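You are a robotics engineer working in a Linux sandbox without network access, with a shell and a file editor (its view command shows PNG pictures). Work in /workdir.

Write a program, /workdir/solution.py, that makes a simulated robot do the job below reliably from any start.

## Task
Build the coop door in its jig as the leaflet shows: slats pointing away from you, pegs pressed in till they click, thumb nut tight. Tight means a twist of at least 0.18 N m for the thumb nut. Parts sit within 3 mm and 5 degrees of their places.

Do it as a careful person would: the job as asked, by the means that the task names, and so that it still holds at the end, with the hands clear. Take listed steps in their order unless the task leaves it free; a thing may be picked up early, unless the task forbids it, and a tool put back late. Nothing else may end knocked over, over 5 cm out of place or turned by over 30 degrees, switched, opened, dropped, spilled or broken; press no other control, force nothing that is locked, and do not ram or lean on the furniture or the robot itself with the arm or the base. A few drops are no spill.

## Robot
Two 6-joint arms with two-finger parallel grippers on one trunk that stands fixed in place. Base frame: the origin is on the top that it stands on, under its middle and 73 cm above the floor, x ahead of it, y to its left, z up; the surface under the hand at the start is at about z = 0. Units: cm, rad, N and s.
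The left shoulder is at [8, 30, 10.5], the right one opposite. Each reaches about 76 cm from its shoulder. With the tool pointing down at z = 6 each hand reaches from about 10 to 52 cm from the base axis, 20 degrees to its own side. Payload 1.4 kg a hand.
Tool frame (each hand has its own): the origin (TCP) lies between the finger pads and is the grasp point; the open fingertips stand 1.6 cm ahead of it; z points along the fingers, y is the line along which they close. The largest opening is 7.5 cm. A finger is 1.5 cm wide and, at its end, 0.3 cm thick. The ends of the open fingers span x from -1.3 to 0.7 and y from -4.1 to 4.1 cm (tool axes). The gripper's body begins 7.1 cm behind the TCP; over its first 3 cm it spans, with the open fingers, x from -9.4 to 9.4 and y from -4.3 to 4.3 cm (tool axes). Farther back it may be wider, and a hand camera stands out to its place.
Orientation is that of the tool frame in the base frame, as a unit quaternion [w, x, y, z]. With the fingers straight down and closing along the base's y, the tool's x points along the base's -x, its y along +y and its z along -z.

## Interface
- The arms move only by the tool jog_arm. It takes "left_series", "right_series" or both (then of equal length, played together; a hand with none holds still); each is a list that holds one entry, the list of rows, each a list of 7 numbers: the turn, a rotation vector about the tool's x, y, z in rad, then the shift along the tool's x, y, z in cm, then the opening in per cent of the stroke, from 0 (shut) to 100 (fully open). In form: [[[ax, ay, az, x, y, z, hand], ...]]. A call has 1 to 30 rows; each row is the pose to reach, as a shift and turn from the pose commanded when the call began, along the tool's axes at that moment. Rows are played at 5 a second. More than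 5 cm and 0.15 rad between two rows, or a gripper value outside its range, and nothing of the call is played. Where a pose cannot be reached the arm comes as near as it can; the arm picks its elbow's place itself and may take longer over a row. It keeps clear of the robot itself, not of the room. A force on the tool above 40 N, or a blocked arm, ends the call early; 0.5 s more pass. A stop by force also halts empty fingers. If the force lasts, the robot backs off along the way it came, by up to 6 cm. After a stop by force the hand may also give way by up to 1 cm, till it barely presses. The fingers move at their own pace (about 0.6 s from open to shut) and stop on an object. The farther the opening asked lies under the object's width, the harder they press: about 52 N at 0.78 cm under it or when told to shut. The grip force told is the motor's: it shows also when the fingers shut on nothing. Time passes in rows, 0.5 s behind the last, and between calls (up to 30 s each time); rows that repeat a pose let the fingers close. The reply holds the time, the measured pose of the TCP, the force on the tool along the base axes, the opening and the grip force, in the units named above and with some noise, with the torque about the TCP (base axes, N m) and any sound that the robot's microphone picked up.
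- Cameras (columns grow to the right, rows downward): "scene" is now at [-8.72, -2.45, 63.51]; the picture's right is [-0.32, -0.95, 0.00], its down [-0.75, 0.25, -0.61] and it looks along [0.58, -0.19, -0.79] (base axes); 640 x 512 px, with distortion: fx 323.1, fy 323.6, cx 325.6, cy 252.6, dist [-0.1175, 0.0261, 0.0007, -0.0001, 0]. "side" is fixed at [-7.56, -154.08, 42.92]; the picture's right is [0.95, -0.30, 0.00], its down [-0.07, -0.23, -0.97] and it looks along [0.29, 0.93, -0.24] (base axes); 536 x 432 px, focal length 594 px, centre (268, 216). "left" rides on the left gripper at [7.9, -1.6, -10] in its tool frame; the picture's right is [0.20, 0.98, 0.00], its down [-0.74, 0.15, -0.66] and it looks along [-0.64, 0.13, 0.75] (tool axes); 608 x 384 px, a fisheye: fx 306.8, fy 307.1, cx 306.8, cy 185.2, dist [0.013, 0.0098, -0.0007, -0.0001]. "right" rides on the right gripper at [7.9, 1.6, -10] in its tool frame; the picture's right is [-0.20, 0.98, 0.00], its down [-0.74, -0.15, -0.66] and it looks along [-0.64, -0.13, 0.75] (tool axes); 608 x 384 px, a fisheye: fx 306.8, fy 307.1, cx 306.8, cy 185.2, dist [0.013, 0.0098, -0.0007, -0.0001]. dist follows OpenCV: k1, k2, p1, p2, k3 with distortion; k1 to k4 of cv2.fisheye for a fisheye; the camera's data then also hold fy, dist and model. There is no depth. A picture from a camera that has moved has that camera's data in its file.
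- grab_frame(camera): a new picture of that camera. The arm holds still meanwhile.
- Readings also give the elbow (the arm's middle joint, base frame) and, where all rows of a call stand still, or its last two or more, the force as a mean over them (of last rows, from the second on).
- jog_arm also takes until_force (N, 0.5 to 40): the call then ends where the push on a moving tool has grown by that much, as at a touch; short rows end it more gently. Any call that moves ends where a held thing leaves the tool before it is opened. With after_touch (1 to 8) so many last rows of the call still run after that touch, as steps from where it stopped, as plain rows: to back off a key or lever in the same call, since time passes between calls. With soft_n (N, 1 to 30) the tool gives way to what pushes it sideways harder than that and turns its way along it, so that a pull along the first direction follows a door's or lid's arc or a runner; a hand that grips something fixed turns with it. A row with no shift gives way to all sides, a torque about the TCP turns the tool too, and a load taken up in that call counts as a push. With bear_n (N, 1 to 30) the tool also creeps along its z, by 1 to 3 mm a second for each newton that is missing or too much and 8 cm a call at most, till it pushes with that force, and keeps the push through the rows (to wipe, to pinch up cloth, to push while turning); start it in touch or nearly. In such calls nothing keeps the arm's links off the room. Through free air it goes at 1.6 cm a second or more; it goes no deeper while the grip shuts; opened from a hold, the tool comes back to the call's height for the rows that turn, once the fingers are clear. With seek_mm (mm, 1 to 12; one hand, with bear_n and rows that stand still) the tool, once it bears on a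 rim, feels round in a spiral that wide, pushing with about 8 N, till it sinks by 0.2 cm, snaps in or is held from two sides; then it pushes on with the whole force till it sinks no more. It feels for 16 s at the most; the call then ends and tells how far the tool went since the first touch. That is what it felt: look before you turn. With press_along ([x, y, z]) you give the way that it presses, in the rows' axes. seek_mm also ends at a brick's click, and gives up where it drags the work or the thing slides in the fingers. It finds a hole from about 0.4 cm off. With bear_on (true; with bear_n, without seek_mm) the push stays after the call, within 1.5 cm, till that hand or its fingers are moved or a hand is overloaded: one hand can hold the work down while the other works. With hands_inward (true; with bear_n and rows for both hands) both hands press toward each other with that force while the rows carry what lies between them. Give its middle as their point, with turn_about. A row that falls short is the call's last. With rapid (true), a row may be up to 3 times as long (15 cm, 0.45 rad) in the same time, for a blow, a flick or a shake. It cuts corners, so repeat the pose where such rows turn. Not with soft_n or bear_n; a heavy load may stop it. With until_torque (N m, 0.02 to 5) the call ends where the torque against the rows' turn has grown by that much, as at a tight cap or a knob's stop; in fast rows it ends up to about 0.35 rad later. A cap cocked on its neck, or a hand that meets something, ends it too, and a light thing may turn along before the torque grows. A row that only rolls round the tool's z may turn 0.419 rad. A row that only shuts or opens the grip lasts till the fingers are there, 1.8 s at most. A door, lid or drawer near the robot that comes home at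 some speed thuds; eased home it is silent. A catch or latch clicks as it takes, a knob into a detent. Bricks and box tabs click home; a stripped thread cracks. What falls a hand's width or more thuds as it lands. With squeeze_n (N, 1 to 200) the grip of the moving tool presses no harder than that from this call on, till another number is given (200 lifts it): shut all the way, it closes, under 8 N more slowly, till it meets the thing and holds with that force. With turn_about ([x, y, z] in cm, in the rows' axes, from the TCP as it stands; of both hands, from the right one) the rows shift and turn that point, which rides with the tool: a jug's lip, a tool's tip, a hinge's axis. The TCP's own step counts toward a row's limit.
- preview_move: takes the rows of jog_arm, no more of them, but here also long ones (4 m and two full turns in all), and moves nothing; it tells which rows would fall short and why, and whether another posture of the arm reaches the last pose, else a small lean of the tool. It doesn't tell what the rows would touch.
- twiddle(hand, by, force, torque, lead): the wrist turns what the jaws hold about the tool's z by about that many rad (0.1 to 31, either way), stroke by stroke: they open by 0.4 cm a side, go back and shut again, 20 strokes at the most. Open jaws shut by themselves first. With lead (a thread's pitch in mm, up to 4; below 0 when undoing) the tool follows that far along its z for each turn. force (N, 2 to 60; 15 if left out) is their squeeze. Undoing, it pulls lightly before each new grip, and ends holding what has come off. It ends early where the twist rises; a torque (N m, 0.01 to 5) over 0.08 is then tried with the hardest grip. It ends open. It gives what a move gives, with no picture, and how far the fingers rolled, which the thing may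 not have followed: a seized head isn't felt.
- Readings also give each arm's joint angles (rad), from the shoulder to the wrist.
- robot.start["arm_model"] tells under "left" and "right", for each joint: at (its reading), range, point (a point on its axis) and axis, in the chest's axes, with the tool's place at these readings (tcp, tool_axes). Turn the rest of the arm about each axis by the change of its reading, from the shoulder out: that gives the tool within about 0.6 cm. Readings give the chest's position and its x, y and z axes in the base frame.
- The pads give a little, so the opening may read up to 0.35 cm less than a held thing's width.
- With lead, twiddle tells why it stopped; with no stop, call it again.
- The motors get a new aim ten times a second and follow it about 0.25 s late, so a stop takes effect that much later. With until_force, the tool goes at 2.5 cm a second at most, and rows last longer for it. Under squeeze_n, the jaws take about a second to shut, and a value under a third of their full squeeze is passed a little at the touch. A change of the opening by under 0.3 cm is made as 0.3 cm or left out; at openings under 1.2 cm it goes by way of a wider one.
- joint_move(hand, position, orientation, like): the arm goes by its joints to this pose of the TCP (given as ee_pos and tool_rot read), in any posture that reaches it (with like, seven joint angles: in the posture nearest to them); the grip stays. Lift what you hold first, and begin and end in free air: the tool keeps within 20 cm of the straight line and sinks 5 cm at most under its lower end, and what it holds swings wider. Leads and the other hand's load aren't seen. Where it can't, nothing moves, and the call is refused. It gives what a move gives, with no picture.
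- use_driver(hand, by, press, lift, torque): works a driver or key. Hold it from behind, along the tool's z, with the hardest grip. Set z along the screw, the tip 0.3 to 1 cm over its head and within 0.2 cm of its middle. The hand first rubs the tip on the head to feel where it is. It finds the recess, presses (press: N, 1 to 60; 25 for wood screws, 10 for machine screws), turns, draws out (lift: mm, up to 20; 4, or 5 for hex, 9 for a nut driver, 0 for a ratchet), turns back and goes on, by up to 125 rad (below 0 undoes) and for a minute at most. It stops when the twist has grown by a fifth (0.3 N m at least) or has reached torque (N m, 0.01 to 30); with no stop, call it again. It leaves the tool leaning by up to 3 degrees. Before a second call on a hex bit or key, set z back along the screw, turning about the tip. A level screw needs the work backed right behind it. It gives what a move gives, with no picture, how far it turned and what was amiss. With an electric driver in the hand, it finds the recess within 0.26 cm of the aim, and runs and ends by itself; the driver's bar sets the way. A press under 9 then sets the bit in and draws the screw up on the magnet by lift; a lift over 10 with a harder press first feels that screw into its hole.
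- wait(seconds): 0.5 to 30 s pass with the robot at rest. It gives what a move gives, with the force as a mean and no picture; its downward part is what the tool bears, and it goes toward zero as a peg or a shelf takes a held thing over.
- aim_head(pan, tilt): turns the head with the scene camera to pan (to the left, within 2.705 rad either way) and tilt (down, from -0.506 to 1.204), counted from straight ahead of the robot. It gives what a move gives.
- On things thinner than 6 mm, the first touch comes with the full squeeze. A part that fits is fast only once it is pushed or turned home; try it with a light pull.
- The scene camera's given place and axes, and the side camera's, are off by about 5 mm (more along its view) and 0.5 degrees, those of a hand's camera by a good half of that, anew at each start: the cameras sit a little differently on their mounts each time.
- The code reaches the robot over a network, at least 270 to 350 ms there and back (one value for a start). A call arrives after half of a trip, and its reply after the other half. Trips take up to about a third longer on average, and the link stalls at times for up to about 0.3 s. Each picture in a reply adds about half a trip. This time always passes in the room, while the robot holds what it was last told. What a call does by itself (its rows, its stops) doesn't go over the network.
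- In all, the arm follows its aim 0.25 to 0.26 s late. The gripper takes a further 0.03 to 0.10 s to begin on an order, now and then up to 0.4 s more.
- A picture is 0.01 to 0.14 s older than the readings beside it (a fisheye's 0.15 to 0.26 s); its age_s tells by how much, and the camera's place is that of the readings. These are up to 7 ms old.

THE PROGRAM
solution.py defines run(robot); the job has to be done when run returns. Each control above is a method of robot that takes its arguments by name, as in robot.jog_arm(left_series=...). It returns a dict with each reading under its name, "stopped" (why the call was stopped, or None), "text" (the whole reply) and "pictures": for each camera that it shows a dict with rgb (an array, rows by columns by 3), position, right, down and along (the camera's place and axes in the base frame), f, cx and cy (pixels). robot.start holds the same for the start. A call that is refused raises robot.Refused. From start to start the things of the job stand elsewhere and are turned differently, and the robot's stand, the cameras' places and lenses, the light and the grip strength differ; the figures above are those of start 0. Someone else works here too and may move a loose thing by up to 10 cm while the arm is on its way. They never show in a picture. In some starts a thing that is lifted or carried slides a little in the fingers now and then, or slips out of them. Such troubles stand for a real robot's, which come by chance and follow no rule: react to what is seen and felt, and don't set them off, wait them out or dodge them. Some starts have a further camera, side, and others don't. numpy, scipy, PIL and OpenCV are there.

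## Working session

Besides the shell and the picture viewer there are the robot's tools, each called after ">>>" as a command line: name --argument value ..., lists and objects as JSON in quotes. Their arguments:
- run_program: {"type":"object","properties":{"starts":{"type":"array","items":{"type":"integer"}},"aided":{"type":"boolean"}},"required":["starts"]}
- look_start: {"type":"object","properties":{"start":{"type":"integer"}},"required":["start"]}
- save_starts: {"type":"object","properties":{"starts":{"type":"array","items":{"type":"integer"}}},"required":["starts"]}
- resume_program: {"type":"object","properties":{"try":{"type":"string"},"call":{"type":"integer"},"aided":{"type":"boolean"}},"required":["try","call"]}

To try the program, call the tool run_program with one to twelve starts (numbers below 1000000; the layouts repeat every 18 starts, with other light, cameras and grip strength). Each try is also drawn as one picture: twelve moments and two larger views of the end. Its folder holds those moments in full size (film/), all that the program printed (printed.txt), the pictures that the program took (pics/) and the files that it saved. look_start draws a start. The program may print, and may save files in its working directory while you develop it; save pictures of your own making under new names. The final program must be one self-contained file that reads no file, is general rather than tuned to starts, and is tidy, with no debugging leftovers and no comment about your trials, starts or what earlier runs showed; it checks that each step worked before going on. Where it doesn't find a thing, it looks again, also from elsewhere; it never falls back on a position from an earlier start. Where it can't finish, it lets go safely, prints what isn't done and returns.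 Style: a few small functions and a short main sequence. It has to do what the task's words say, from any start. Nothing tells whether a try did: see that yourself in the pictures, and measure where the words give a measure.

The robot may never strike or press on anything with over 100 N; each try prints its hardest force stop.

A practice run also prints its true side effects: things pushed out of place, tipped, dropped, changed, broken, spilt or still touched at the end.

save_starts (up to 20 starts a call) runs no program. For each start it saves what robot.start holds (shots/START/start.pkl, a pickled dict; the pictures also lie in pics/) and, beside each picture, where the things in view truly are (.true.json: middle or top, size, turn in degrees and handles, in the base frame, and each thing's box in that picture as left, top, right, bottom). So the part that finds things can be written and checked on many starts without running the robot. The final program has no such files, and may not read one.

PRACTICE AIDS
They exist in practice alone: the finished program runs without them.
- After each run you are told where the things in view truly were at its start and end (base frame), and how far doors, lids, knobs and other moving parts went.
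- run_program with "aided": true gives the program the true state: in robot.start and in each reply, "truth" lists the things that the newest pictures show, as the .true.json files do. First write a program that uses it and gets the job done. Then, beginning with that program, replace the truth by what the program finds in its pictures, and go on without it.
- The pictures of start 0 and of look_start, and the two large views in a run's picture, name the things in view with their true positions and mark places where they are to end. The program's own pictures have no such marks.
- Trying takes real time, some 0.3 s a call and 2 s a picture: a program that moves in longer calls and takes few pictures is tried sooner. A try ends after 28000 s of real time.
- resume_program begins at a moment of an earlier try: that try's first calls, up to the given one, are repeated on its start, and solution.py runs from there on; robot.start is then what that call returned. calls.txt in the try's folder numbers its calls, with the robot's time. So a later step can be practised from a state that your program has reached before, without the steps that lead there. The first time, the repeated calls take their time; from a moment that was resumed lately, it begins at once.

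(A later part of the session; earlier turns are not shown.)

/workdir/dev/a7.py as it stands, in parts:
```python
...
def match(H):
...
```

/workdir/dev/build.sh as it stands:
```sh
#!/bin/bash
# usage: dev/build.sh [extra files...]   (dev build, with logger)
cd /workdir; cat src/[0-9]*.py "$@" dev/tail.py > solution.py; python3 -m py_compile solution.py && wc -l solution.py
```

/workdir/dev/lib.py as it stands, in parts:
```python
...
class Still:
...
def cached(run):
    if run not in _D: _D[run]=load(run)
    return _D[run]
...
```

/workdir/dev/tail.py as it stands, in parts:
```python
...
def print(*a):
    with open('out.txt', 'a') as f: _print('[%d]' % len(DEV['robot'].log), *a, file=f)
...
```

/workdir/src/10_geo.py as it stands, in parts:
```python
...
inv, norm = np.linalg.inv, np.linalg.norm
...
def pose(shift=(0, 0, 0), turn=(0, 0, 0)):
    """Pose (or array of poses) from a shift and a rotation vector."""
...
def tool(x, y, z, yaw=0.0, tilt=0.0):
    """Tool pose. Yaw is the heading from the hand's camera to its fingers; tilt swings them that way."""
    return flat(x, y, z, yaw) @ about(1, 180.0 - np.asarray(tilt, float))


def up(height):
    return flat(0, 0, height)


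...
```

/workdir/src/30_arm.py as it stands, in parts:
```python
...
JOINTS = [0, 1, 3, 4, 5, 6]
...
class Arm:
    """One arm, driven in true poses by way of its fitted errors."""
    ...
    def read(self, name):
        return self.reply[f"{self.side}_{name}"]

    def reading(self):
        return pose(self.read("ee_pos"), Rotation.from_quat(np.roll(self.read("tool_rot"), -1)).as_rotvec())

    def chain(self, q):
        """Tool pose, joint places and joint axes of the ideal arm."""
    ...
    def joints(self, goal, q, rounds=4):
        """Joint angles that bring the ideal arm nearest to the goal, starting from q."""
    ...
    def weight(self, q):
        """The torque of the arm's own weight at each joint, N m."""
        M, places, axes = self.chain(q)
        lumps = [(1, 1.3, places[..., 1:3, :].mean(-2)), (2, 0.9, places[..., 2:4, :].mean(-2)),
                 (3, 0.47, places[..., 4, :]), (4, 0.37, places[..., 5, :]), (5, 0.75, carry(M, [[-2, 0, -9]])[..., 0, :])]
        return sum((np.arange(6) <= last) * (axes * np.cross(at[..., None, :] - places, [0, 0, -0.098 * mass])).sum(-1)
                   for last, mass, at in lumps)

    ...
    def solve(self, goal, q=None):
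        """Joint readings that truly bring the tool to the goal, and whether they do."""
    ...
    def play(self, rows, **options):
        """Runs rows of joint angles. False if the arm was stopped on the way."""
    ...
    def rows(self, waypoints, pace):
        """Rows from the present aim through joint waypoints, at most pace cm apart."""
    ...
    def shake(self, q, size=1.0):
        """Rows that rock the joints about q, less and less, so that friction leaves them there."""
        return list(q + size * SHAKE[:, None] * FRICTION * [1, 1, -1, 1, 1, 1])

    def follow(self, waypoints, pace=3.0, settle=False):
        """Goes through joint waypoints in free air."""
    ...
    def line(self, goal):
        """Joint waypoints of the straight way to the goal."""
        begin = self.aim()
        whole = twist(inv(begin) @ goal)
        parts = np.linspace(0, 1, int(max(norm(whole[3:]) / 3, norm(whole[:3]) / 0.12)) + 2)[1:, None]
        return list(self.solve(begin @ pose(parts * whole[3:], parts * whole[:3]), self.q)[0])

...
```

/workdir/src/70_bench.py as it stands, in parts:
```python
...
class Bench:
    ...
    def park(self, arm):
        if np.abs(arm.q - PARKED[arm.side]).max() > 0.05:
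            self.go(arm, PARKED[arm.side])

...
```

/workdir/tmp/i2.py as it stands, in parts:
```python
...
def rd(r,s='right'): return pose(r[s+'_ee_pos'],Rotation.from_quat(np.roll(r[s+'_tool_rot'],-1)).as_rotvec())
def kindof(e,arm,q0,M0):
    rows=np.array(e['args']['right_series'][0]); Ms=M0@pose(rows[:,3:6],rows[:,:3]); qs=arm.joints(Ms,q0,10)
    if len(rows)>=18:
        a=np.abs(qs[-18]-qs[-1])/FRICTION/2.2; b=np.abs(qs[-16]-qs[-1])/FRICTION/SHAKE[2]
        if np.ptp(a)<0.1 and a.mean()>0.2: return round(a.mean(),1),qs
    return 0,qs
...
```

View /workdir/tmp/a.png

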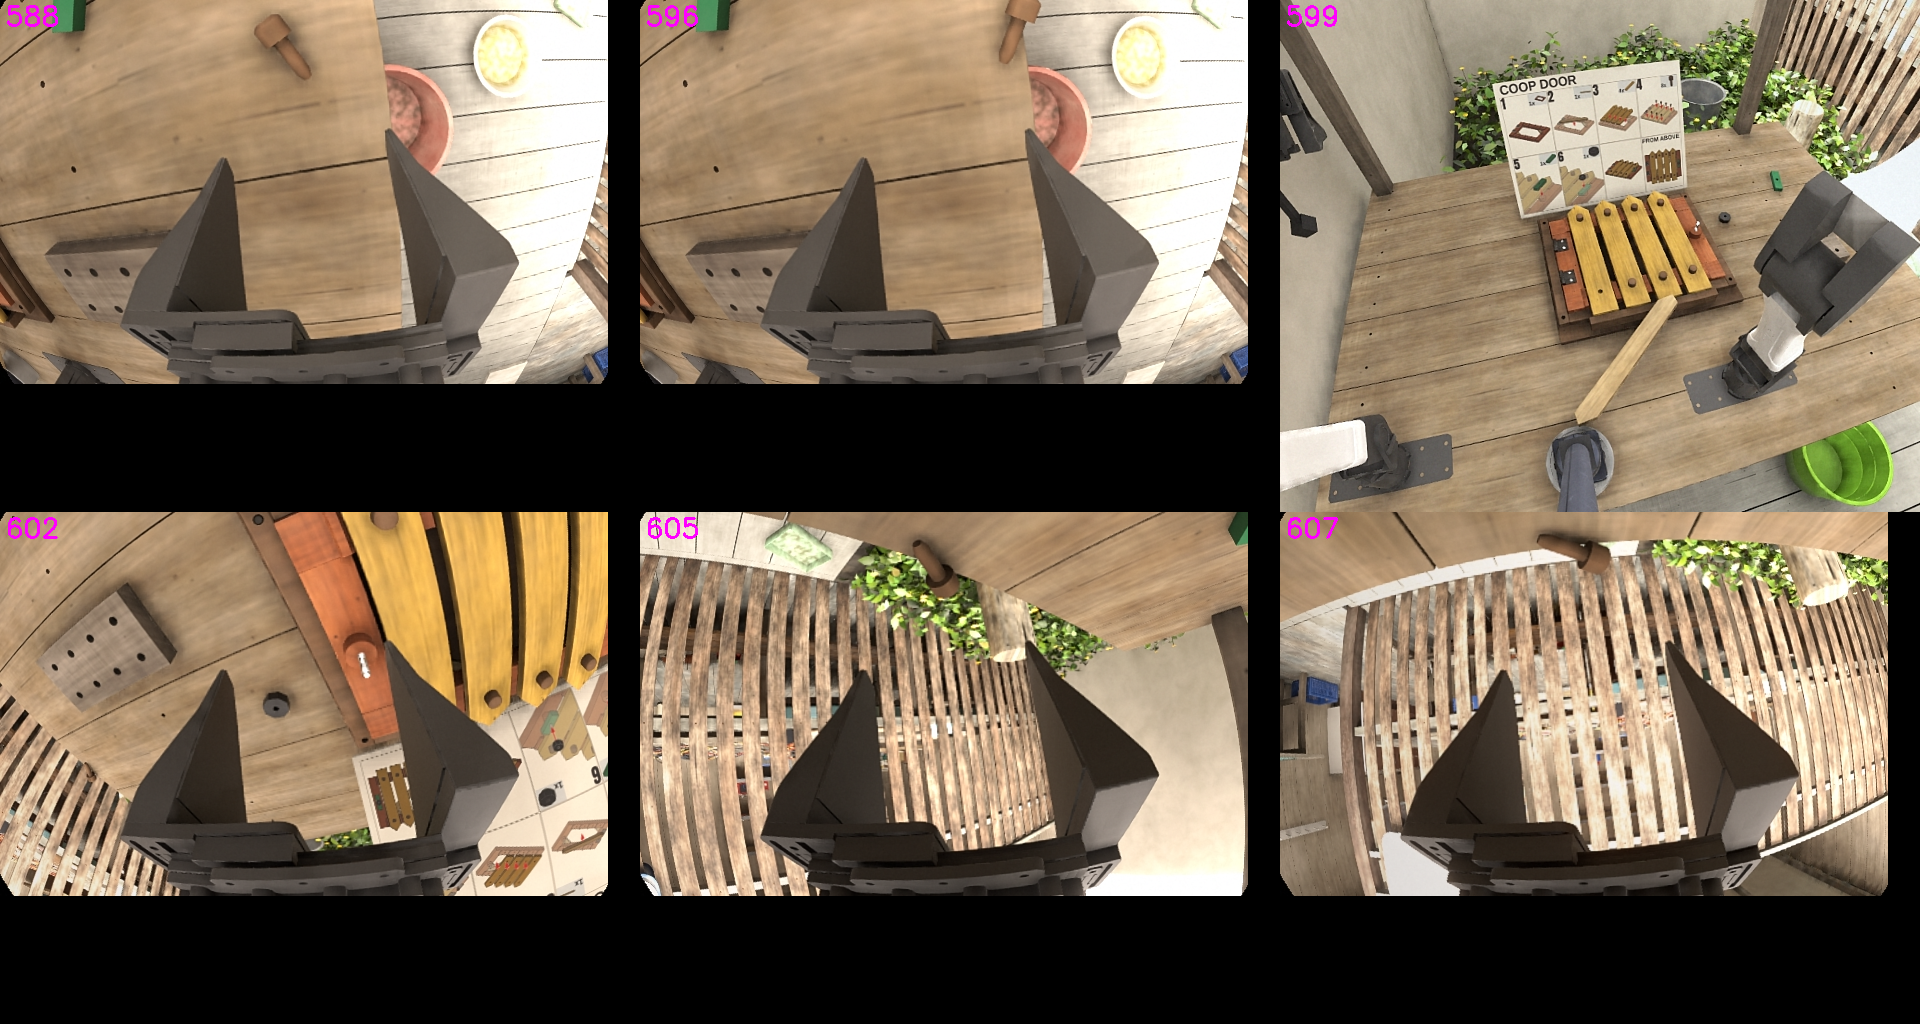

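```bash
cd /workdir; cat > tmp/i3.py <<'EOF'
exec(open('/workdir/tmp/i2.py').read().split('for run in')[0])
import re
for run in sys.argv[1:]:
    D=cached(run); arm=Arm(Still(D['start']),'right'); L=D['log']; print(run); rows=[]
    for l in open(f'/workdir/runs/{run}/out.txt'):
        m=re.match(r'\[(\d+)\]\s+take (.*)',l)
        if not m or 'right_series' not in L[int(m[1])-1]['args']: continue
        c=int(m[1]); v=[float(x) for x in re.findall(r'-?\d+\.\d*',m[2])]; off=np.array(v[3:6])
        r=L[c-1]['reply']; goal=np.array(r['right_ee_pos'])-off; rad=norm(goal[:2]-[6,-30]); u=(goal[:2]-[6,-30])/rad
        s=''
        k=c-3 if len(L[c-2]['args']['right_series'][0])<=20 else c-2
        for i in range(k,c):
            e=np.array(L[i]['reply']['right_ee_pos'])-goal; F=np.array(L[i]['reply']['right_wrist_force'])
            s+=' | %2d %5.2f %5.2f F %4.1f %4.1f'%(len(L[i]['args']['right_series'][0]),e[:2]@u,e[2],F[:2]@u,F[2])
        rows.append((rad,'%4d r%2.0f %s'%(c,rad,m[2][:4])+s))
    for rad,s in sorted(rows):
        if rad>38: print(s)
EOF
python3 tmp/i3.py 018_start1 018_start9 018_start7
```

```text
018_start1
 307 r41 peg  | 22 -0.07 -0.16 F -3.0 -1.4 | 19 -0.03  0.18 F -0.5 -1.9 |  5  0.00  0.17 F -5.4 -0.5
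 319 r41 peg  | 22 -0.12 -0.05 F -1.7 -1.5 |  5 -0.10 -0.04 F  2.9  0.2
 228 r42 slat | 22 -0.09 -0.14 F  3.5  0.6 | 19  0.17  0.10 F  3.0  1.5 |  5  0.15  0.10 F  0.1  0.8
 191 r42 slat | 22  0.03 -0.08 F  5.0  0.4 |  5  0.04 -0.07 F -2.5 -0.2
 728 r42 peg  | 22  0.18  0.05 F  0.4  0.7 | 19 -0.20  0.00 F  3.0  1.1 |  5 -0.09  0.12 F -3.6 -0.7
1107 r43 peg  | 22  0.15  0.06 F  3.3 -0.8 | 19 -0.10 -0.04 F -2.0 -1.1 |  5 -0.14 -0.04 F  2.0  0.6
 424 r45 peg  | 22 -0.15 -0.15 F -1.5 -2.6 | 19  0.08 -0.02 F  6.9 -0.3 |  5  0.10 -0.02 F -0.2  0.0
 482 r45 peg  | 22 -0.24 -0.15 F  6.8  0.1 | 19 -0.02  0.06 F  2.9  0.0 |  5  0.11  0.16 F -0.3  1.3
 151 r47 slat | 22  0.46  0.28 F -0.2  0.4 | 19 -0.00 -0.07 F -3.6  0.2 |  5  0.13 -0.05 F -8.2 -1.0
 287 r48 peg  | 22  0.30  0.23 F -6.4 -0.8 | 19 -0.13 -0.21 F -0.7 -1.4 |  5 -0.11 -0.21 F -2.3  0.6
 127 r49 slat | 22  0.09  0.08 F -2.5 -2.9 | 19 -0.13 -0.11 F -1.9 -2.6 |  5 -0.15 -0.08 F  0.8 -0.3
1029 r50 peg  | 22 -0.06 -0.05 F -5.6 -1.4 |  5 -0.04 -0.02 F -5.0  0.3
 400 r51 peg  | 22  0.12  0.32 F  1.2  1.5 | 19 -0.20 -0.09 F  5.0  0.3 |  5 -0.06  0.04 F  0.7  0.1
 378 r54 peg  | 22  0.30  0.14 F -2.1 -2.1 | 19  0.08  0.18 F  3.4 -0.6 |  5  0.07  0.17 F  7.8  1.5
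 252 r54 peg  | 22  0.07  0.32 F -3.7 -0.5 | 19 -0.12 -0.26 F  4.1 -0.2 |  5 -0.11 -0.26 F -0.9  0.8
 340 r54 peg  | 22 -0.01  0.10 F -4.7 -2.4 |  5  0.19  0.38 F -7.8 -0.2
 452 r63 peg  | 22  0.00 -0.07 F  6.5  1.4 |  5  0.05 -0.04 F -3.1 -0.2
018_start9
 688 r38 thum | 22 -0.24 -0.17 F  6.2 -0.2 | 19 -0.02 -0.01 F  7.1  0.5 |  5 -0.01 -0.02 F  2.1 -0.3
 491 r39 peg  | 22 -0.29  0.23 F  3.6  0.3 | 19  0.09  0.08 F -4.8 -0.4 |  5  0.08  0.10 F  0.1 -0.1
 427 r40 peg  | 22  0.05  0.12 F -4.5 -0.1 |  5  0.09  0.19 F -5.8  1.2
 385 r41 peg  | 22  0.04 -0.02 F  0.0 -0.2 |  5 -0.00 -0.03 F  5.7  1.3
 528 r41 peg  | 22 -0.11 -0.03 F  6.0  0.4 |  5  0.01 -0.02 F -4.0 -0.7
 300 r42 slat | 22 -0.24 -0.14 F  6.2  0.6 | 19  0.17  0.05 F -2.7 -1.5 |  5  0.27  0.16 F  0.3 -1.0
 480 r42 peg  | 22  0.02  0.06 F -6.8 -0.3 |  5  0.03  0.09 F  0.2  1.0
 263 r43 slat | 22 -0.11  0.04 F  1.8 -0.2 |  5 -0.08  0.04 F  1.5  0.0
 517 r44 peg  | 22  0.07  0.18 F  0.1 -0.6 | 19 -0.10 -0.17 F  9.2 -0.4 |  5 -0.11 -0.19 F  8.8  0.7
 565 r44 peg  | 22  0.12  0.04 F -2.8 -2.4 |  5  0.17  0.08 F -2.5  0.0
 662 r44 turn | 22 -0.06 -0.08 F  6.5  0.6 |  5 -0.09 -0.07 F  7.6 -0.7
 621 r45 peg  | 22  0.07  0.05 F  7.1  0.2 |  5  0.03  0.02 F -2.5 -0.4
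 202 r45 slat | 22 -0.27 -0.28 F  3.4 -0.9 | 19  0.24  0.30 F -5.1 -0.6 |  5  0.18  0.29 F  6.0  4.6
 469 r48 peg  | 22  0.18  0.10 F -1.4 -0.3 | 19 -0.18 -0.14 F  6.2  0.1 |  5 -0.20 -0.14 F  7.6  2.1
 225 r48 slat | 22  0.13  0.14 F  3.5  1.7 | 19 -0.20 -0.21 F  1.7 -1.1 |  5 -0.03 -0.01 F  2.3 -0.1
 555 r52 peg  | 22 -0.10 -0.00 F  4.4  1.1 | 19 -0.13 -0.13 F  2.6  0.2 |  5  0.07  0.03 F -8.0 -0.6
 650 r55 turn | 22  0.18  0.22 F  6.0 -0.7 | 19  0.11  0.23 F  1.5  1.2 |  5 -0.10 -0.03 F  4.4  0.6
 592 r58 peg  | 22 -0.02  0.14 F  8.4  0.5 | 19  0.30  0.37 F -4.3  0.1 |  5  0.37  0.55 F -1.8  1.1
 610 r63 peg  | 22  0.07  0.13 F  3.3  0.4 |  5  0.10  0.16 F  4.4  1.6
018_start7
 628 r39 peg  | 22  0.11 -0.03 F  1.0 -1.1 |  5  0.11 -0.02 F  0.0 -0.4
 323 r39 peg  | 22  0.00  0.00 F -2.4 -1.1 |  5  0.01  0.01 F -1.7  0.1
 406 r41 peg  | 22  0.09  0.10 F -1.3  1.2 |  5  0.08  0.09 F  3.2  2.7
 190 r41 slat | 22  0.00 -0.08 F  2.6  0.3 |  5  0.01 -0.09 F  0.4  0.1
 244 r41 slat | 22  0.17  0.23 F  2.7  1.5 | 19 -0.15 -0.11 F  3.6  1.4 |  5 -0.09 -0.07 F -0.8  0.4
 741 r42 peg  | 22 -0.08 -0.11 F  4.7  0.9 |  5  0.04 -0.01 F -1.7 -0.7
 548 r43 peg  | 22 -0.08 -0.09 F  4.6 -0.9 |  5 -0.05 -0.08 F -3.7  0.1
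 127 r44 slat | 22 -0.14 -0.02 F  4.4  0.1 |  5 -0.06  0.02 F -2.2 -0.2
2195 r45 thum | 22 -0.01 -0.01 F  1.3 -0.4 |  5 -0.02 -0.01 F  0.1 -0.2
 394 r52 peg  | 22 -0.25 -0.25 F  5.5 -0.1 | 19  0.07  0.06 F -0.3  0.5 |  5  0.08  0.08 F -1.6 -0.3
 151 r53 slat | 22 -0.20 -0.18 F  0.9  0.2 | 19  0.14  0.18 F  1.2  1.2 |  5  0.02  0.04 F  0.5  0.9
 310 r53 peg  | 22 -0.06 -0.02 F  8.5  0.7 |  5 -0.01  0.02 F -2.7 -1.1
 454 r54 peg  | 22  0.20  0.41 F  4.5  1.1 | 19  0.21  0.23 F -9.4 -1.0 |  5  0.18  0.18 F -9.8 -0.6
```

```bash
cd /workdir; cat > tmp/i4.py <<'EOF'
exec(open('/workdir/tmp/i2.py').read().split('for run in')[0])
def track(run):
    D=cached(run); arm=Arm(Still(D['start']),'right'); M=rd(D['start']); q=arm.q; out=[]
    for i,e in enumerate(D['log'],1):
        if e['name']!='jog_arm' or 'right_series' not in e['args']: continue
        r=e['reply']; k,qs=kindof(e,arm,q,M); row=np.array(e['args']['right_series'][0][-1]); M=M@pose(row[3:6],row[:3])
        qr=arm.joints(rd(r),np.array(r['right_joint angles'])[JOINTS]); dq=-q; q=arm.joints(M,qr,8); dq=dq+q
        out.append(dict(i=i,k=k,n=len(qs),q=q,qr=qr,dq=dq,err=(rd(r)-M)[:3,3],F=r['right_wrist_force'],w=arm.weight(qr),text=r['text'],t=r['t']))
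        if r['stopped'] or 'measured one' in r['text']: M=rd(r); q=qr
    return out
if __name__=='__main__':
    T=track(sys.argv[1])
    for o in T:
        if int(sys.argv[2])<=o['i']<=int(sys.argv[3]): print(o['i'],'t%.0f'%o['t'],o['k'],o['n'],'dq',(o['dq']*1e3).round(0),'e',((o['qr']-o['q'])*1e3).round(1),o['err'],'w',o['w'][1:4].round(1))
EOF
python3 tmp/i4.py 018_start9 548 626; python3 - <<'EOF'
exec(open('/workdir/dev/lib.py').read())
D=cached('018_start9'); print(D['log'][590]['reply']['text'])
EOF
```

```text
549 t1847 0 30 dq [-1255.  1055. -1093.    -8.   268.  -224.] e [ 0.6 -0.3  7.8  6.3 18.9  7.6] [-0.43  0.03 -0.06] w [11.5  5.4  0.3]
550 t1850 0 11 dq [ 4.  6. -5. 11. 11. 15.] e [-2.2 -3.7 -4.8  4.6  8.7 -2.7] [-0.14 -0.19  0.37] w [11.6  5.4  0.3]
552 t1854 0 4 dq [ -92.   67. -107.   17.   90.  -28.] e [-3.6 -7.8 -6.1  3.5 -1.9  2.2] [-0.08 -0.14  0.53] w [11.9  5.4  0.4]
553 t1859 1.0 22 dq [  -0.    7.  125. -133.   -0.   -0.] e [-3.5 -6.6  1.   3.2 14.2 -3.5] [-0.31 -0.22  0.43] w [11.9  5.4  0.4]
554 t1864 1.0 19 dq [ 1.  2. -6.  1. -6. -0.] e [-4.7 -8.9  9.8 -0.1 13.6 -2.6] [-0.45 -0.16  0.3 ] w [11.9  5.4  0.4]
555 t1866 0 5 dq [-0. -0.  0. -0.  0.  0.] e [-2.8 -8.2  3.4 -2.6 14.4 -3.1] [-0.23 -0.25  0.46] w [12.   5.4  0.4]
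556 t1868 0 5 dq [  -0.   -8. -124.  132.   -0.   -0.] e [ -3.4 -10.2  10.5  -5.6  13.5  -2.3] [-0.31 -0.2   0.36] w [11.9  5.4  0.4]
557 t1870 0 5 dq [ 206. -180.  317.    5.   -5.  419.] e [-0.6  1.5  3.   6.9 16.1 -8.4] [-0.3  -0.12  0.04] w [10.6  5.1  0. ]
558 t1875 1.0 22 dq [   0.   26.   93. -119.    0.    0.] e [-4.2 -5.7 13.3 -0.8  9.5 -3.9] [-0.44 -0.1   0.03] w [10.7  5.   0.1]
559 t1878 0 5 dq [-0. -0.  0. -0.  0. -0.] e [-3.8 -5.7 16.8  0.6  8.8 -2.7] [-0.53 -0.01 -0.05] w [10.6  5.   0. ]
560 t1879 0 5 dq [  0. -27. -94. 121.  -0.   0.] e [-1.5 -0.9  9.1 -5.  10.  -1.9] [-0.2  -0.12 -0.09] w [10.6  5.1  0.1]
561 t1885 1.0 22 dq [ -25.  -11. -117.   45. -338.   53.] e [-2.3 -3.3  9.4  3.3  9.2  1.2] [-0.39 -0.04 -0.05] w [10.7  5.2  0.2]
563 t1889 0 11 dq [-396.   62.  -16.  163. -711. -595.] e [-3.2  1.4 -1.2 10.7 20.2  8.2] [-0.53 -0.04 -0.15] w [10.8  5.  -0.1]
564 t1894 1.0 22 dq [  -0.   17.  110. -126.    0.   -0.] e [-4.5 -1.7 -2.4  9.6 11.9 -2.4] [-0.38 -0.11  0.06] w [10.9  4.9 -0.1]
565 t1896 0 5 dq [ 0.  0. -0.  0. -0.  0.] e [-6.7 -4.1  0.4  5.3 10.3 -1.4] [-0.41 -0.2   0.1 ] w [10.8  4.9 -0.1]
566 t1898 0 5 dq [   0.  -16. -110.  126.   -0.    1.] e [ -3.6   4.2 -10.5   6.3  12.1   0.5] [-0.24 -0.26 -0.01] w [10.9  5.  -0.1]
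567 t1905 0 30 dq [2201. -708.  586. -398. 1253.  916.] e [  1.8   5.2  -4.4  18.8 -22.9  -7.3] [-0.35  0.01 -0.35] w [6.5 5.6 0.6]
568 t1911 1.0 25 dq [ -4. 120. 329. 212.   1.   3.] e [ 0.8  5.4 -3.7  8.3 -6.8 -1.1] [-0.12 -0.03 -0.06] w [ 6.1  4.3 -0.4]
570 t1916 1.0 20 dq [-65. -48.  69. -64.  18. -74.] e [ 4.1  1.1  3.   7.4 -4.3  2. ] [-0.21 -0.11 -0.07] w [ 5.7  4.3 -0.4]
571 t1921 1.0 19 dq [-3.  4. -7.  2. -2. -2.] e [ 5.8 -1.3  3.6  8.2 -3.3  0.2] [-0.23 -0.1  -0.01] w [ 5.7  4.3 -0.4]
572 t1926 0.5 22 dq [ -1.  19.  25. -42.  -1.   2.] e [ 3.5  2.9 -2.8 15.8 -2.8  2.9] [-0.19 -0.12  0.07] w [ 5.8  4.3 -0.4]
573 t1933 0 30 dq [  2.  20.  24. -40.   3.   5.] e [ 1.7 -3.9  2.2 14.7  3.  -1.6] [-0.12 -0.26  0.19] w [ 5.8  4.2 -0.4]
574 t1935 0 5 dq [-1. -2.  1. -3. -3. -4.] e [ 2.5 -1.8  2.5 15.5  6.   2.4] [-0.12 -0.28  0.18] w [ 5.8  4.2 -0.4]
575 t1937 0 5 dq [ 0.  0. -0.  0.  0.  0.] e [ 3.2  0.3  1.3 17.6  7.5  4.2] [-0.12 -0.28  0.19] w [ 5.9  4.2 -0.4]
576 t1939 0 5 dq [ -2. -53. -86. 138.   1.  -2.] e [ 1.9  1.4  6.4 -4.6  6.1  1.6] [ 0.   -0.05 -0.1 ] w [ 5.7  4.4 -0.4]
577 t1941 0 7 dq [-364. -200.  -34.  -76. -577. -277.] e [ 5.   2.9  3.3 14.1 13.2 13.1] [-0.28 -0.38 -0.09] w [4.9 5.2 0.2]
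578 t1946 1.0 19 dq [  1.   5.  43. -48.   0.   1.] e [-1.   1.5 -1.2 10.  -2.4 -1.7] [-0.16 -0.13 -0.01] w [4.9 5.2 0.2]
579 t1948 0 8 dq [  6.  11.  62. -73.   3.   2.] e [-1.8 -7.  -9.7 33.5 -1.4 -2.9] [-0.34 -0.37  0.41] w [4.9 5.1 0.2]
580 t1950 0 3 dq [  0.   3.  10. -12.  -0.   0.] e [-1.9 -9.5 -8.  31.8 -0.1 -3. ] [-0.32 -0.39  0.43] w [4.9 5.1 0.2]
581 t1951 0 3 dq [  0.   3.  10. -12.  -0.   0.] e [ -3.  -10.6  -8.7  33.5  -0.   -1.4] [-0.32 -0.42  0.47] w [4.9 5.1 0.2]
582 t1952 0 3 dq [  0.   3.   9. -12.  -0.   0.] e [  1.2 -10.8 -14.1  40.5   2.5   2.7] [-0.37 -0.38  0.62] w [4.9 5.1 0.2]
583 t1954 0 5 dq [  -2.  -27. -151.  178.    0.   -2.] e [3.9 5.  1.1 3.2 2.8 1. ] [-0.1  -0.02 -0.13] w [4.9 5.2 0.2]
585 t1963 0 30 dq [-1322.   722.  -846.    41.  -156.  2341.] e [ -4.3  -5.1   1.2   2.2  21.3 -19.3] [-0.38 -0.44  0.04] w [10.4  5.3  0.3]
586 t1970 0 30 dq [-572.  309. -350.    8.  -63. 1015.] e [-3.3  1.9 -7.4 11.3  9.9 -4.3] [-0.33 -0.05 -0.01] w [12.3  5.5  0.5]
587 t1971 0 1 dq [ 0.  0. -0.  0.  0.  0.] e [-3.2  1.5 -9.6  9.4  9.9 -3.7] [-0.29 -0.13  0.09] w [12.3  5.5  0.5]
589 t1975 0 11 dq [ 184.  -75.  102. -253.  306. -271.] e [ -2.9   6.6 -15.1  24.9  -0.8   4.9] [-0.28  0.11 -0.07] w [12.3  5.9  0.9]
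590 t1980 1.0 22 dq [  -0.   -0.  139. -139.   -0.   -0.] e [-5.  -2.1 -5.7 10.4  6.6 -8. ] [-0.37 -0.16  0.19] w [12.3  5.9  0.9]
591 t1985 1.0 19 dq [ 1.  1.  5. -7.  2.  2.] e [ -3.7  -2.2 -16.1   9.    7.5  -4.9] [-0.16 -0.36  0.57] w [12.4  5.9  0.9]
592 t1987 0 5 dq [-0.  0. -0.  0. -0. -0.] e [ -3.7  -2.  -21.5  10.8  -0.1  -5.9] [-0.01 -0.34  0.75] w [12.4  6.   0.9]
593 t1989 0 5 dq [ 0. -0.  0. -0.  0.  0.] e [-3.8 -4.3 -0.4  7.7 -0.1 -4.5] [-0.26 -0.02  0.17] w [12.3  5.9  0.9]
594 t1991 0 5 dq [  -1.   -1. -126.  139.   -1.   -3.] e [-2.  -6.9 -9.1 -2.3  5.4 -0.5] [-0.   -0.34  0.71] w [12.3  5.9  0.9]
595 t1997 0 23 dq [-180.   63.  -84.  246. -304.  273.] e [ -3.9  -4.9 -12.3   4.4  11.1  -5. ] [-0.25 -0.34  0.52] w [12.3  5.6  0.5]
597 t2003 0 21 dq [ -189. -1261.   844.  -661.   215. -2021.] e [ -1.4   9.5 -25.4  28.7  -7.2   1.7] [0.04 0.13 0.15] w [3.9 6.1 1.7]
600 t2012 0 30 dq [1089.  365.   70.  758.  -11.  -30.] e [-0.2  4.1 -9.9 18.6 15.2  7.9] [-0.25 -0.17  0.19] w [5.7 5.1 0. ]
601 t2014 0 6 dq [ 3.  4. -3.  7.  7. 10.] e [ 1.5  1.2 -8.2 11.3  7.9 -0.2] [-0.1  -0.07  0.19] w [5.7 5.1 0. ]
603 t2023 0 30 dq [-769.  887. -966. -624. -162. -229.] e [ -1.4   5.2 -24.7  15.7  15.3   1.4] [-0.22 -0.27  0.4 ] w [12.9  6.2  1.2]
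604 t2025 0 6 dq [ 3.  4. -3.  7.  7. 11.] e [ -3.    6.2 -18.5  21.3   9.2  -6.5] [-0.37 -0.1   0.05] w [12.9  6.2  1.2]
606 t2031 1.0 24 dq [ 102.  105. -219.  153.  502.  628.] e [ -3.5   3.6 -24.   11.3   4.7  -9.8] [-0.22 -0.25  0.53] w [13.2  6.   1.2]
608 t2035 0 9 dq [-122.  -51.  229. -234. -670. -795.] e [ -4.3   6.1 -16.3  31.4  15.2   3.9] [-0.6   0.   -0.19] w [13.2  6.2  1.2]
609 t2040 1.0 22 dq [  -1.   -2.  142. -140.   -0.   -0.] e [ -4.   -5.  -12.6   7.6   3.5  -9.1] [-0.18 -0.35  0.67] w [13.2  6.3  1.3]
610 t2042 0 5 dq [-0. -0.  0. -0. -0. -0.] e [ -4.1  -3.  -17.6  10.7   3.4  -9.2] [-0.17 -0.38  0.7 ] w [13.2  6.3  1.3]
611 t2044 0 5 dq [   1.    3. -145.  142.    0.    0.] e [ -3.4  -2.8 -15.8   6.2   2.7  -7.3] [-0.13 -0.33  0.68] w [13.2  6.3  1.3]
612 t2050 0 26 dq [ 398. -250.  391.  757. 1091. 2215.] e [ -3.9  -5.2   9.9   4.   -1.3 -11.3] [-0.39  0.1  -0.01] w [10.6  5.  -0.1]
613 t2056 1.0 22 dq [   0.   19.  105. -124.   -0.    0.] e [-4.2 -7.2  1.4  2.1  7.9 -2. ] [-0.22 -0.21  0.33] w [10.7  4.9 -0.1]
614 t2058 0 5 dq [ 0. -0.  0. -0.  0.  0.] e [-3.2 -3.1 -6.9  5.1  9.6 -2.2] [-0.1  -0.27  0.37] w [10.7  4.9 -0.1]
615 t2059 0 5 dq [   0.  -20. -105.  125.   -0.    0.] e [-1.8  8.2 -8.5  8.4 10.   1.7] [-0.15 -0.18 -0.04] w [10.7  5.  -0.1]
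616 t2066 0 30 dq [    6.   -33.   -42.  -116.  -747. -3121.] e [-2.2 -4.6  9.  23.2 19.2  7.6] [-0.88  0.11  0.08] w [10.7  5.2  0.1]
617 t2071 1.0 18 dq [ 0.  0. -0.  0.  0.  0.] e [-4.8 -2.5  3.8  9.1  9.1 -6. ] [-0.45 -0.14  0.06] w [10.7  5.2  0.2]
619 t2075 0 12 dq [-378.   48.   -2.  121. -720. -548.] e [-4.6  0.4 -9.3 18.3 20.5  7. ] [-0.56 -0.12  0.09] w [10.8  5.  -0. ]
620 t2080 0 22 dq [  -0.   18.  107. -125.    0.   -0.] e [-4.8 -0.5 -8.7 16.7 11.6 -3.7] [-0.38 -0.13  0.17] w [10.8  5.  -0. ]
621 t2082 0 5 dq [0. 0. 0. 0. 0. 0.] e [-4.6 -2.5 -3.9 13.  11.2 -1.2] [-0.39 -0.09  0.14] w [10.8  5.  -0. ]
622 t2084 0 5 dq [   0.  -18. -107.  125.   -0.    1.] e [ -5.5   8.8 -15.2  12.   12.   -3.6] [-0.3  -0.31 -0.08] w [10.8  5.  -0. ]
623 t2091 0 30 dq [2191. -694.  566. -360. 1231.  760.] e [ -3.7   5.2  -5.9  22.  -27.4 -11.9] [-0.25 -0.1  -0.37] w [6.5 5.7 0.6]
624 t2097 1.0 26 dq [ 91. 230. 187. 200.  54.  36.] e [ 3.4 -0.2  1.3 10.6 -7.   0.7] [-0.23 -0.15 -0.02] w [ 7.   4.4 -0.4]
626 t2102 1.0 20 dq [-67. -45.  67. -70.  14. -77.] e [ 4.   0.9  3.7  7.7 -3.9  3.6] [-0.22 -0.15 -0.09] w [ 6.8  4.5 -0.3]
t: 1985.1
left_ee_pos: [43.4, 30.23, 35.99]
left_tool_rot: [0.582, -0.001, 0.813, 0.001]
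left_wrist_force: [0.0, -0.1, -0.9]
left_ft_torque: [0.03, -0.01, 0.01]
left_gripper_width: 6.11
left_grasp_force: 0.1
left_joint angles: [-0.009, -0.307, 0.0, 1.611, 0.595, 1.566, -0.003]
left_elbow: [0.0, 29.88, 35.7]
right_ee_pos: [42.73, -75.13, 3.4]
right_tool_rot: [0.197, 0.957, 0.211, 0.037]
right_wrist_force: [-1.9, 4.0, 0.1]
right_ft_torque: [-0.06, -0.04, -0.05]
right_gripper_width: 3.02
right_grasp_force: 0.0
right_joint angles: [-0.935, 0.909, 0.0, 0.948, 0.892, 1.662, 1.752]
right_elbow: [19.49, -48.42, 26.71]
right joints allow a turn about the tool's z of: [0.175, -0.698]
chest position: [0.0, -0.01, 10.51]
chest axes: [[1.0, 0.0, 0.0], [0.0, 1.0, 0.0], [0.0, 0.0, 1.0]]
head pan, tilt: [-0.25, 0.922]
stops so far: 1, the hardest at 51 N
```

```bash
cd /workdir; cat > dev/e8.py <<'EOF'


def run(robot):
    bench = Bench(robot); arm = bench.right; bench.park(arm)
    def err():
        return (arm.joints(arm.reading(), arm.q) - arm.q) * 1e3
    def series(tag, n=12):
        E = [err()]; T = [arm.reply['t']]; F = [arm.read('wrist_force')]
        for _ in range(n):
            arm.play([arm.q]); E.append(err()); T.append(arm.reply['t']); F.append(arm.read('wrist_force'))
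        E = np.array(E); print(tag, 'dt %.2f' % np.diff(T).mean())
        for j in (1, 2, 3): print('    j', j, E[:, j].round(1))
        print('    Fr ', (np.array(F) @ [0.64, -0.77, 0]).round(1))
    for r, tilt in ((57, 25), (32, 0)):
        goal = tool(6 + r * 0.64, -30 - r * 0.77, 7, -50, tilt)
        for size, pace in ((0, 1.5), (1, 1.5), (2, 1.5), (0, 0.3)):
            arm.follow([arm.solve(up(3.5) @ goal)[0]])
            rows = arm.rows(arm.line(goal), pace)
            arm.play(rows + (arm.shake(rows[-1], size) if size else rows[-1:]))
            series('r%d shake %d pace %.1f' % (r, size, pace))
EOF
dev/build.sh dev/e8.py
```

```text
1455 solution.py
```

>>> run_program --starts '[9,1]' --aided true

```text
start 9: the program ran to its end; ended at 149 s after 113 calls; force stops 0; side effects: none; picture: runs/019_start9/film.png
truly, at the start (base frame, cm): pointed brace middle [28.2, -42.3, 0.8], turned -8.0 degrees; pointed slat middle [36.6, 5.3, 0.6], turned -87.0 degrees; pointed slat middle [28.4, 13.0, 0.6], turned -91.0 degrees; pointed slat middle [49.5, 21.3, 0.6], turned -90.0 degrees; pointed slat middle [37.5, 33.5, 0.6], turned 75.0 degrees; turn button middle [50.9, -62.9, 0.6], turned 69.0 degrees; wooden peg middle [42.7, -49.8, 0.7], turned -83.0 degrees; wooden peg middle [21.7, -68.9, 0.7], turned 156.0 degrees; wooden peg middle [36.6, -71.9, 0.7], turned 56.0 degrees; wooden peg middle [43.9, -56.9, 0.7], turned 121.0 degrees; wooden peg middle [14.8, -54.7, 0.7], turned -94.0 degrees; wooden peg middle [42.1, -75.1, 0.7], turned -156.0 degrees; wooden peg middle [38.7, -51.7, 0.7], turned 67.0 degrees; wooden peg middle [14.5, -61.1, 0.7], turned -115.0 degrees; thumb nut middle [48.4, -46.8, 0.8], turned -173.0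 degrees; peg block middle [28.0, -57.5, 1.1], turned -90.0 degrees
truly, at the end (base frame, cm): pointed brace middle [28.2, -42.3, 0.8], turned -8.0 degrees; pointed slat middle [36.6, 5.3, 0.6], turned -87.0 degrees; pointed slat middle [28.4, 13.0, 0.6], turned -91.0 degrees; pointed slat middle [49.5, 21.3, 0.6], turned -90.0 degrees; pointed slat middle [37.5, 33.5, 0.6], turned 75.0 degrees; turn button middle [50.9, -62.9, 0.6], turned 69.0 degrees; wooden peg middle [42.7, -49.8, 0.7], turned -83.0 degrees; wooden peg middle [21.7, -68.9, 0.7], turned 156.0 degrees; wooden peg middle [36.6, -71.9, 0.7], turned 56.0 degrees; wooden peg middle [43.9, -56.9, 0.7], turned 121.0 degrees; wooden peg middle [14.8, -54.7, 0.7], turned -94.0 degrees; wooden peg middle [42.1, -75.1, 0.7], turned -156.0 degrees; wooden peg middle [38.7, -51.7, 0.7], turned 67.0 degrees; wooden peg middle [14.5, -61.1, 0.7], turned -115.0 degrees; thumb nut middle [48.4, -46.8, 0.8], turned -173.0 degrees; peg block middle [28.0, -57.5, 1.1], turned -90.0 degrees
calls 113 cpu 1

start 1: the program ran to its end; ended at 155 s after 113 calls; force stops 0; side effects: none; picture: runs/019_start1/film.png
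truly, at the start (base frame, cm): pointed brace middle [27.9, -41.5, 0.8], turned -179.0 degrees; pointed slat middle [43.9, 5.3, 0.6], turned -88.0 degrees; pointed slat middle [26.3, 13.2, 0.6], turned -87.0 degrees; pointed slat middle [42.5, 22.1, 0.6], turned -87.0 degrees; pointed slat middle [36.2, 34.2, 0.6], turned 86.0 degrees; turn button middle [18.7, -54.9, 0.6], turned 176.0 degrees; wooden peg middle [51.8, -61.3, 0.7], turned -30.0 degrees; wooden peg middle [56.3, -46.1, 0.7], turned 159.0 degrees; wooden peg middle [60.0, -61.2, 0.7], turned 172.0 degrees; wooden peg middle [37.0, -49.4, 0.7], turned 34.0 degrees; wooden peg middle [52.9, -51.6, 0.7], turned -119.0 degrees; wooden peg middle [41.0, -63.5, 0.7], turned -111.0 degrees; wooden peg middle [34.9, -69.1, 0.7], turned -170.0 degrees; wooden peg middle [39.3, -72.9, 0.7], turned 14.0 degrees; thumb nut middle [7.4, -54.7, 0.8], turned 67.0 degrees; peg block middle [28.0, -57.5, 1.1], turned -90.0 degrees
truly, at the end (base frame, cm): pointed brace middle [27.9, -41.5, 0.8], turned -179.0 degrees; pointed slat middle [43.9, 5.3, 0.6], turned -88.0 degrees; pointed slat middle [26.3, 13.2, 0.6], turned -87.0 degrees; pointed slat middle [42.5, 22.1, 0.6], turned -87.0 degrees; pointed slat middle [36.2, 34.2, 0.6], turned 86.0 degrees; turn button middle [18.7, -54.9, 0.6], turned 176.0 degrees; wooden peg middle [51.8, -61.3, 0.7], turned -30.0 degrees; wooden peg middle [56.3, -46.1, 0.7], turned 159.0 degrees; wooden peg middle [60.0, -61.2, 0.7], turned 172.0 degrees; wooden peg middle [37.0, -49.4, 0.7], turned 34.0 degrees; wooden peg middle [52.9, -51.6, 0.7], turned -119.0 degrees; wooden peg middle [41.0, -63.5, 0.7], turned -111.0 degrees; wooden peg middle [34.9, -69.1, 0.7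], turned -170.0 degrees; wooden peg middle [39.3, -72.9, 0.7], turned 14.0 degrees; thumb nut middle [7.4, -54.7, 0.8], turned 67.0 degrees; peg block middle [28.0, -57.5, 1.1], turned -90.0 degrees
calls 113 cpu 1
```

```bash
cd /workdir; cat runs/019_start9/out.txt runs/019_start1/out.txt | cut -d']' -f2-
```

```text
 r57 shake 0 pace 1.5 dt 1.02
     j 1 [-75.2 -70.9 -71.7 -72.5 -74.7 -55.9 -55.9 -56.9 -57.9 -58.9 -59.9 -62.5 -63.9]
     j 2 [136.4 128.3 130.3 132.3 137.   99.4  99.4 101.9 104.3 106.6 108.9 114.6 118.2]
     j 3 [-63.8 -60.  -61.2 -62.4 -65.  -43.1 -43.1 -44.5 -45.9 -47.3 -48.7 -51.7 -53.9]
     Fr  [ 0.3 -1.3 -0.7 -0.  -1.  -0.2 -0.8 -1.1 -1.1 -1.7 -2.1 -1.2 -1.5]
 r57 shake 1 pace 1.5 dt 1.02
     j 1 [-40.5 -30.5 -22.4 -18.4 -16.3 -32.9 -28.7 -27.1 -21.4 -21.4 -19.3 -17.2 -14.9]
     j 2 [94.3 67.5 50.7 42.  37.3 70.7 61.5 57.7 45.8 45.8 41.2 36.5 31.5]
     j 3 [-42.4 -32.  -23.3 -18.5 -15.9 -34.6 -29.5 -27.4 -21.1 -21.1 -18.6 -16.  -13.3]
     Fr  [ 0.2 -0.3  1.  -0.  -0.2 -0.5  0.6 -0.6 -0.2  0.9 -0.1  0.5  0.2]
 r57 shake 2 pace 1.5 dt 1.02
     j 1 [ -6.4  -1.7  -4.2  -4.2  -5.9 -27.7 -34.5 -34.5 -30.3 -28.9 -27.4 -27.4 -25.9]
     j 2 [25.9 15.5 20.2 20.2 23.2 67.4 81.3 81.3 72.6 69.3 65.9 65.9 62.4]
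     j 3 [-10.8  -5.2  -7.3  -7.3  -8.6 -32.7 -39.9 -39.9 -35.3 -33.5 -31.5 -31.5 -29.6]
     Fr  [3.8 4.6 4.1 2.9 4.8 3.7 3.1 2.3 3.8 2.9 2.8 2.2 2.6]
 r57 shake 0 pace 0.3 dt 1.02
     j 1 [-48.9 -51.1 -59.5 -61.1 -62.  -62.  -62.8 -62.8 -41.3 -41.3 -41.3 -42.6 -42.1]
     j 2 [ 93.2  98.3 115.7 119.  121.1 121.1 123.1 123.1  80.   80.   80.   82.9  82. ]
     j 3 [-41.1 -44.  -54.1 -55.8 -57.  -57.  -58.2 -58.2 -33.5 -33.5 -33.5 -35.2 -34.7]
     Fr  [ 0.2  1.7  1.5  1.3  1.   1.7  0.   1.3  1.5  0.6  0.6 -0.1  0.1]
 r32 shake 0 pace 1.5 dt 1.02
     j 1 [-7.2 -5.  -4.7 -4.4 -4.4 -4.4 -4.4 -4.4 -4.1 -4.1 -4.8 -4.5 -4.5]
     j 2 [5.1 3.9 3.5 3.2 3.2 3.5 3.5 3.5 3.1 3.1 3.6 3.2 3.2]
     j 3 [4.1 4.8 4.9 5.  5.  4.6 4.6 4.6 4.7 4.7 4.9 5.  5. ]
     Fr  [-1.1 -3.3 -4.1 -3.1 -3.8 -3.1 -3.4 -3.  -2.4 -2.7 -1.5 -3.2 -3. ]
 r32 shake 1 pace 1.5 dt 1.02
     j 1 [-0.8 -0.8 -0.8 -0.8 -0.8 -0.8 -0.8 -0.8 -0.8 -0.8 -0.8 -0.8 -0.8]
     j 2 [-3.7 -3.7 -3.7 -3.7 -3.7 -3.7 -3.7 -3.7 -3.7 -3.7 -3.7 -3.7 -3.7]
     j 3 [2.6 2.6 2.6 2.6 2.6 2.6 2.6 2.6 2.6 2.6 2.6 2.6 2.6]
     Fr  [ 0.6  0.1  0.7  0.7 -0.4  0.1 -0.3  0.7 -0.5  0.1  0.7 -0.1 -0.6]
 r32 shake 2 pace 1.5 dt 1.02
     j 1 [ 0.2  0.5  0.7 -0.7 -0.7 -0.6 -0.3 -0.3 -0.3  0.2  0.2  0.2  0.2]
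     j 2 [ 0.1 -0.4 -0.7  0.6  0.6 -0.  -0.4 -0.4 -0.4 -1.5 -1.5 -1.5 -1.5]
     j 3 [1.6 1.7 1.8 0.1 0.1 0.6 0.7 0.7 0.7 1.3 1.3 1.3 1.3]
     Fr  [-2.6 -2.4 -2.6 -1.9 -1.7 -0.2 -0.5 -1.9 -1.5 -0.3 -0.7 -0.7 -1.2]
 r32 shake 0 pace 0.3 dt 1.02
     j 1 [-4.3 -4.2 -2.8 -2.8 -3.  -3.3 -3.2 -4.1 -4.  -4.  -4.3 -4.7 -3. ]
     j 2 [-5.3 -5.  -6.6 -6.3 -5.6 -5.2 -4.9 -3.8 -3.5 -3.5 -3.1 -1.3 -3.4]
     j 3 [ 9.6  9.2 11.2 10.9 10.4 10.3  9.9  8.8  8.4  8.4  8.3  6.9  9.1]
     Fr  [-0.2 -1.3 -1.4 -0.6 -0.8 -0.8 -0.7 -1.1 -0.7 -0.8 -0.9 -0.8 -0.1]
 r57 shake 0 pace 1.5 dt 1.06
     j 1 [-80.1 -74.4 -72.9 -71.4 -71.4 -69.8 -67.9 -67.9 -67.2 -67.2 -67.2 -65.5 -66.4]
     j 2 [155.5 146.5 143.6 140.6 140.6 137.6 133.8 133.8 132.7 132.7 132.7 129.4 131.5]
     j 3 [-68.  -64.6 -63.1 -61.6 -61.6 -60.1 -58.2 -58.2 -57.9 -57.9 -57.9 -56.3 -57.6]
     Fr  [-9.  -7.9 -7.7 -7.4 -6.7 -6.8 -5.9 -4.7 -5.9 -5.3 -4.4 -3.6 -3.9]
 r57 shake 1 pace 1.5 dt 1.07
     j 1 [-62.4 -62.6 -60.4 -60.4 -60.4 -58.4 -59.5 -59.5 -59.5 -60.5 -60.5 -60.5 -61.5]
     j 2 [118.7 121.4 117.  117.  117.  113.2 115.7 115.7 115.7 118.2 118.2 118.2 120.6]
     j 3 [-71.7 -68.6 -66.4 -66.4 -66.4 -64.5 -66.  -66.  -66.  -67.4 -67.4 -67.4 -68.8]
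     Fr  [-5.6 -6.5 -6.4 -6.2 -5.4 -5.5 -5.1 -4.6 -4.2 -4.4 -4.3 -4.4 -3.4]
 r57 shake 2 pace 1.5 dt 1.07
     j 1 [1.7 1.7 2.5 2.9 2.9 2.9 2.9 2.9 2.9 2.9 2.9 2.8 2.8]
     j 2 [-11.  -11.  -12.6 -13.3 -13.3 -13.3 -13.3 -12.9 -12.9 -12.9 -12.9 -12.3 -12.3]
     j 3 [0.6 0.6 1.2 1.4 1.4 1.4 1.4 1.1 1.1 1.1 1.1 0.7 0.7]
     Fr  [-3.3 -2.9 -3.8 -2.9 -1.6 -2.6 -2.1 -2.  -2.  -1.4 -2.  -1.7 -0.5]
 r57 shake 0 pace 0.3 dt 1.06
     j 1 [11.8 12.1 12.1 12.  12.   1.1  1.1  2.9  2.9  4.4  4.4 -1.   0.9]
     j 2 [-13.1 -13.9 -13.9 -13.9 -13.9   7.8   7.8   3.8   3.8   0.2   0.2  11.7   7.3]
     j 3 [14.2 14.3 14.3 14.4 14.4  2.3  2.3  4.5  4.5  6.4  6.4  0.7  3. ]
     Fr  [1.5 0.1 1.  0.8 2.  0.5 0.8 1.  1.1 1.1 0.7 0.8 0.4]
 r32 shake 0 pace 1.5 dt 1.06
     j 1 [-1.8 -2.4 -2.3 -0.8 -1.  -1.3 -1.2 -1.2 -0.1 -0.1 -0.6 -0.6 -0.6]
     j 2 [-1.9 -1.  -0.7 -2.  -1.4 -1.  -0.7 -0.7 -1.5 -1.5 -0.4 -0.4 -0.4]
     j 3 [3.8 1.7 1.3 3.  2.5 2.4 2.  2.  1.7 1.7 1.1 1.1 1.1]
     Fr  [-0.5 -0.2 -1.1 -0.2 -0.5 -1.2 -0.6 -0.9  0.4 -1.4 -1.4 -0.6 -1.2]
 r32 shake 1 pace 1.5 dt 1.06
     j 1 [2.  2.2 2.5 2.7 2.7 2.9 3.2 3.1 3.4 3.4 0.9 1.1 1.4]
     j 2 [-1.2 -1.9 -2.3 -2.6 -3.  -3.4 -3.7 -4.  -4.4 -4.4 -1.4 -2.1 -2.5]
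     j 3 [ 1.1  1.5  1.6  1.7  2.1  2.2  2.3  2.7  2.8  2.8 -0.4  0.1  0.2]
     Fr  [-1.7 -1.6 -2.1 -1.7 -2.2 -0.6 -1.3 -0.7 -0.3 -0.6  0.  -0.8 -0.7]
 r32 shake 2 pace 1.5 dt 1.07
     j 1 [0.4 0.7 0.7 1.2 1.2 1.1 1.7 1.7 1.7 2.  2.  2.2 2.2]
     j 2 [-1.4 -2.1 -2.1 -2.8 -2.8 -3.2 -3.9 -3.9 -3.9 -4.3 -4.3 -4.6 -4.6]
     j 3 [-3.5 -3.  -3.  -2.8 -2.8 -2.5 -2.2 -2.2 -2.2 -2.1 -2.1 -2.  -2. ]
     Fr  [-5.1 -4.9 -3.9 -4.2 -3.8 -3.8 -3.3 -3.2 -3.7 -3.3 -3.5 -2.2 -2.5]
 r32 shake 0 pace 0.3 dt 1.07
     j 1 [-5.9 -5.5 -5.5 -5.7 -5.9 -5.9 -2.6 -3.1 -3.1 -3.  -3.  -3.3 -3.2]
     j 2 [ 1.2  1.5  1.9  2.6  3.3  3.3 -0.5  0.6  0.6  0.9  0.9  1.3  1.6]
     j 3 [6.5 5.8 5.4 4.9 4.4 4.4 7.5 6.9 6.9 6.5 6.5 6.4 6.1]
     Fr  [-1.   0.1  0.6 -1.2 -1.7 -0.2 -0.8 -1.4 -0.6 -0.5  0.2 -0.6 -0.9]
```

```bash
cd /workdir; cat > dev/e8.py <<'EOF'


def run(robot):
    bench = Bench(robot); arm = bench.right; bench.park(arm)
    def series(tag, act, n=10):
        E = []; Q = []
        for i in range(n + 1):
            if i: act(i)
            E.append((arm.reading() - arm.chain(arm.q)[0])[:3, 3] * 10); Q.append((np.array(arm.read('joint angles'))[JOINTS] - arm.q) * 1e3)
        E = np.array(E); Q = np.array(Q); print(tag)
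        print('    r ', (E @ [0.64, -0.77, 0]).round(1)); print('    z ', E[:, 2].round(1)); print('    j2', Q[:, 1].round(0), 'j4', Q[:, 2].round(0))
    def wait(i): arm.reply = robot.wait(seconds=1.0)
    def grip(i): arm.grip(3.0 if i % 2 else 0)
    q = np.array([-0.935, 0.909, 0.948, 0.892, 1.662, 1.752]); goal = up(3) @ arm.chain(q)[0]
    for size, act in ((1, wait), (1, lambda i: arm.play([arm.q])), (1, lambda i: arm.play([arm.q] * 5)), (1, grip), (1, lambda i: arm.play(arm.shake(arm.q))), (2, lambda i: arm.play(arm.shake(arm.q, 2)))):
        arm.follow([arm.solve(up(3.5) @ goal, q)[0]])
        rows = arm.rows(arm.line(goal), 1.5)
        arm.play(rows + arm.shake(rows[-1], size))
        series('shake %d' % size, act)
EOF
dev/build.sh dev/e8.py
```

```text
1454 solution.py
```

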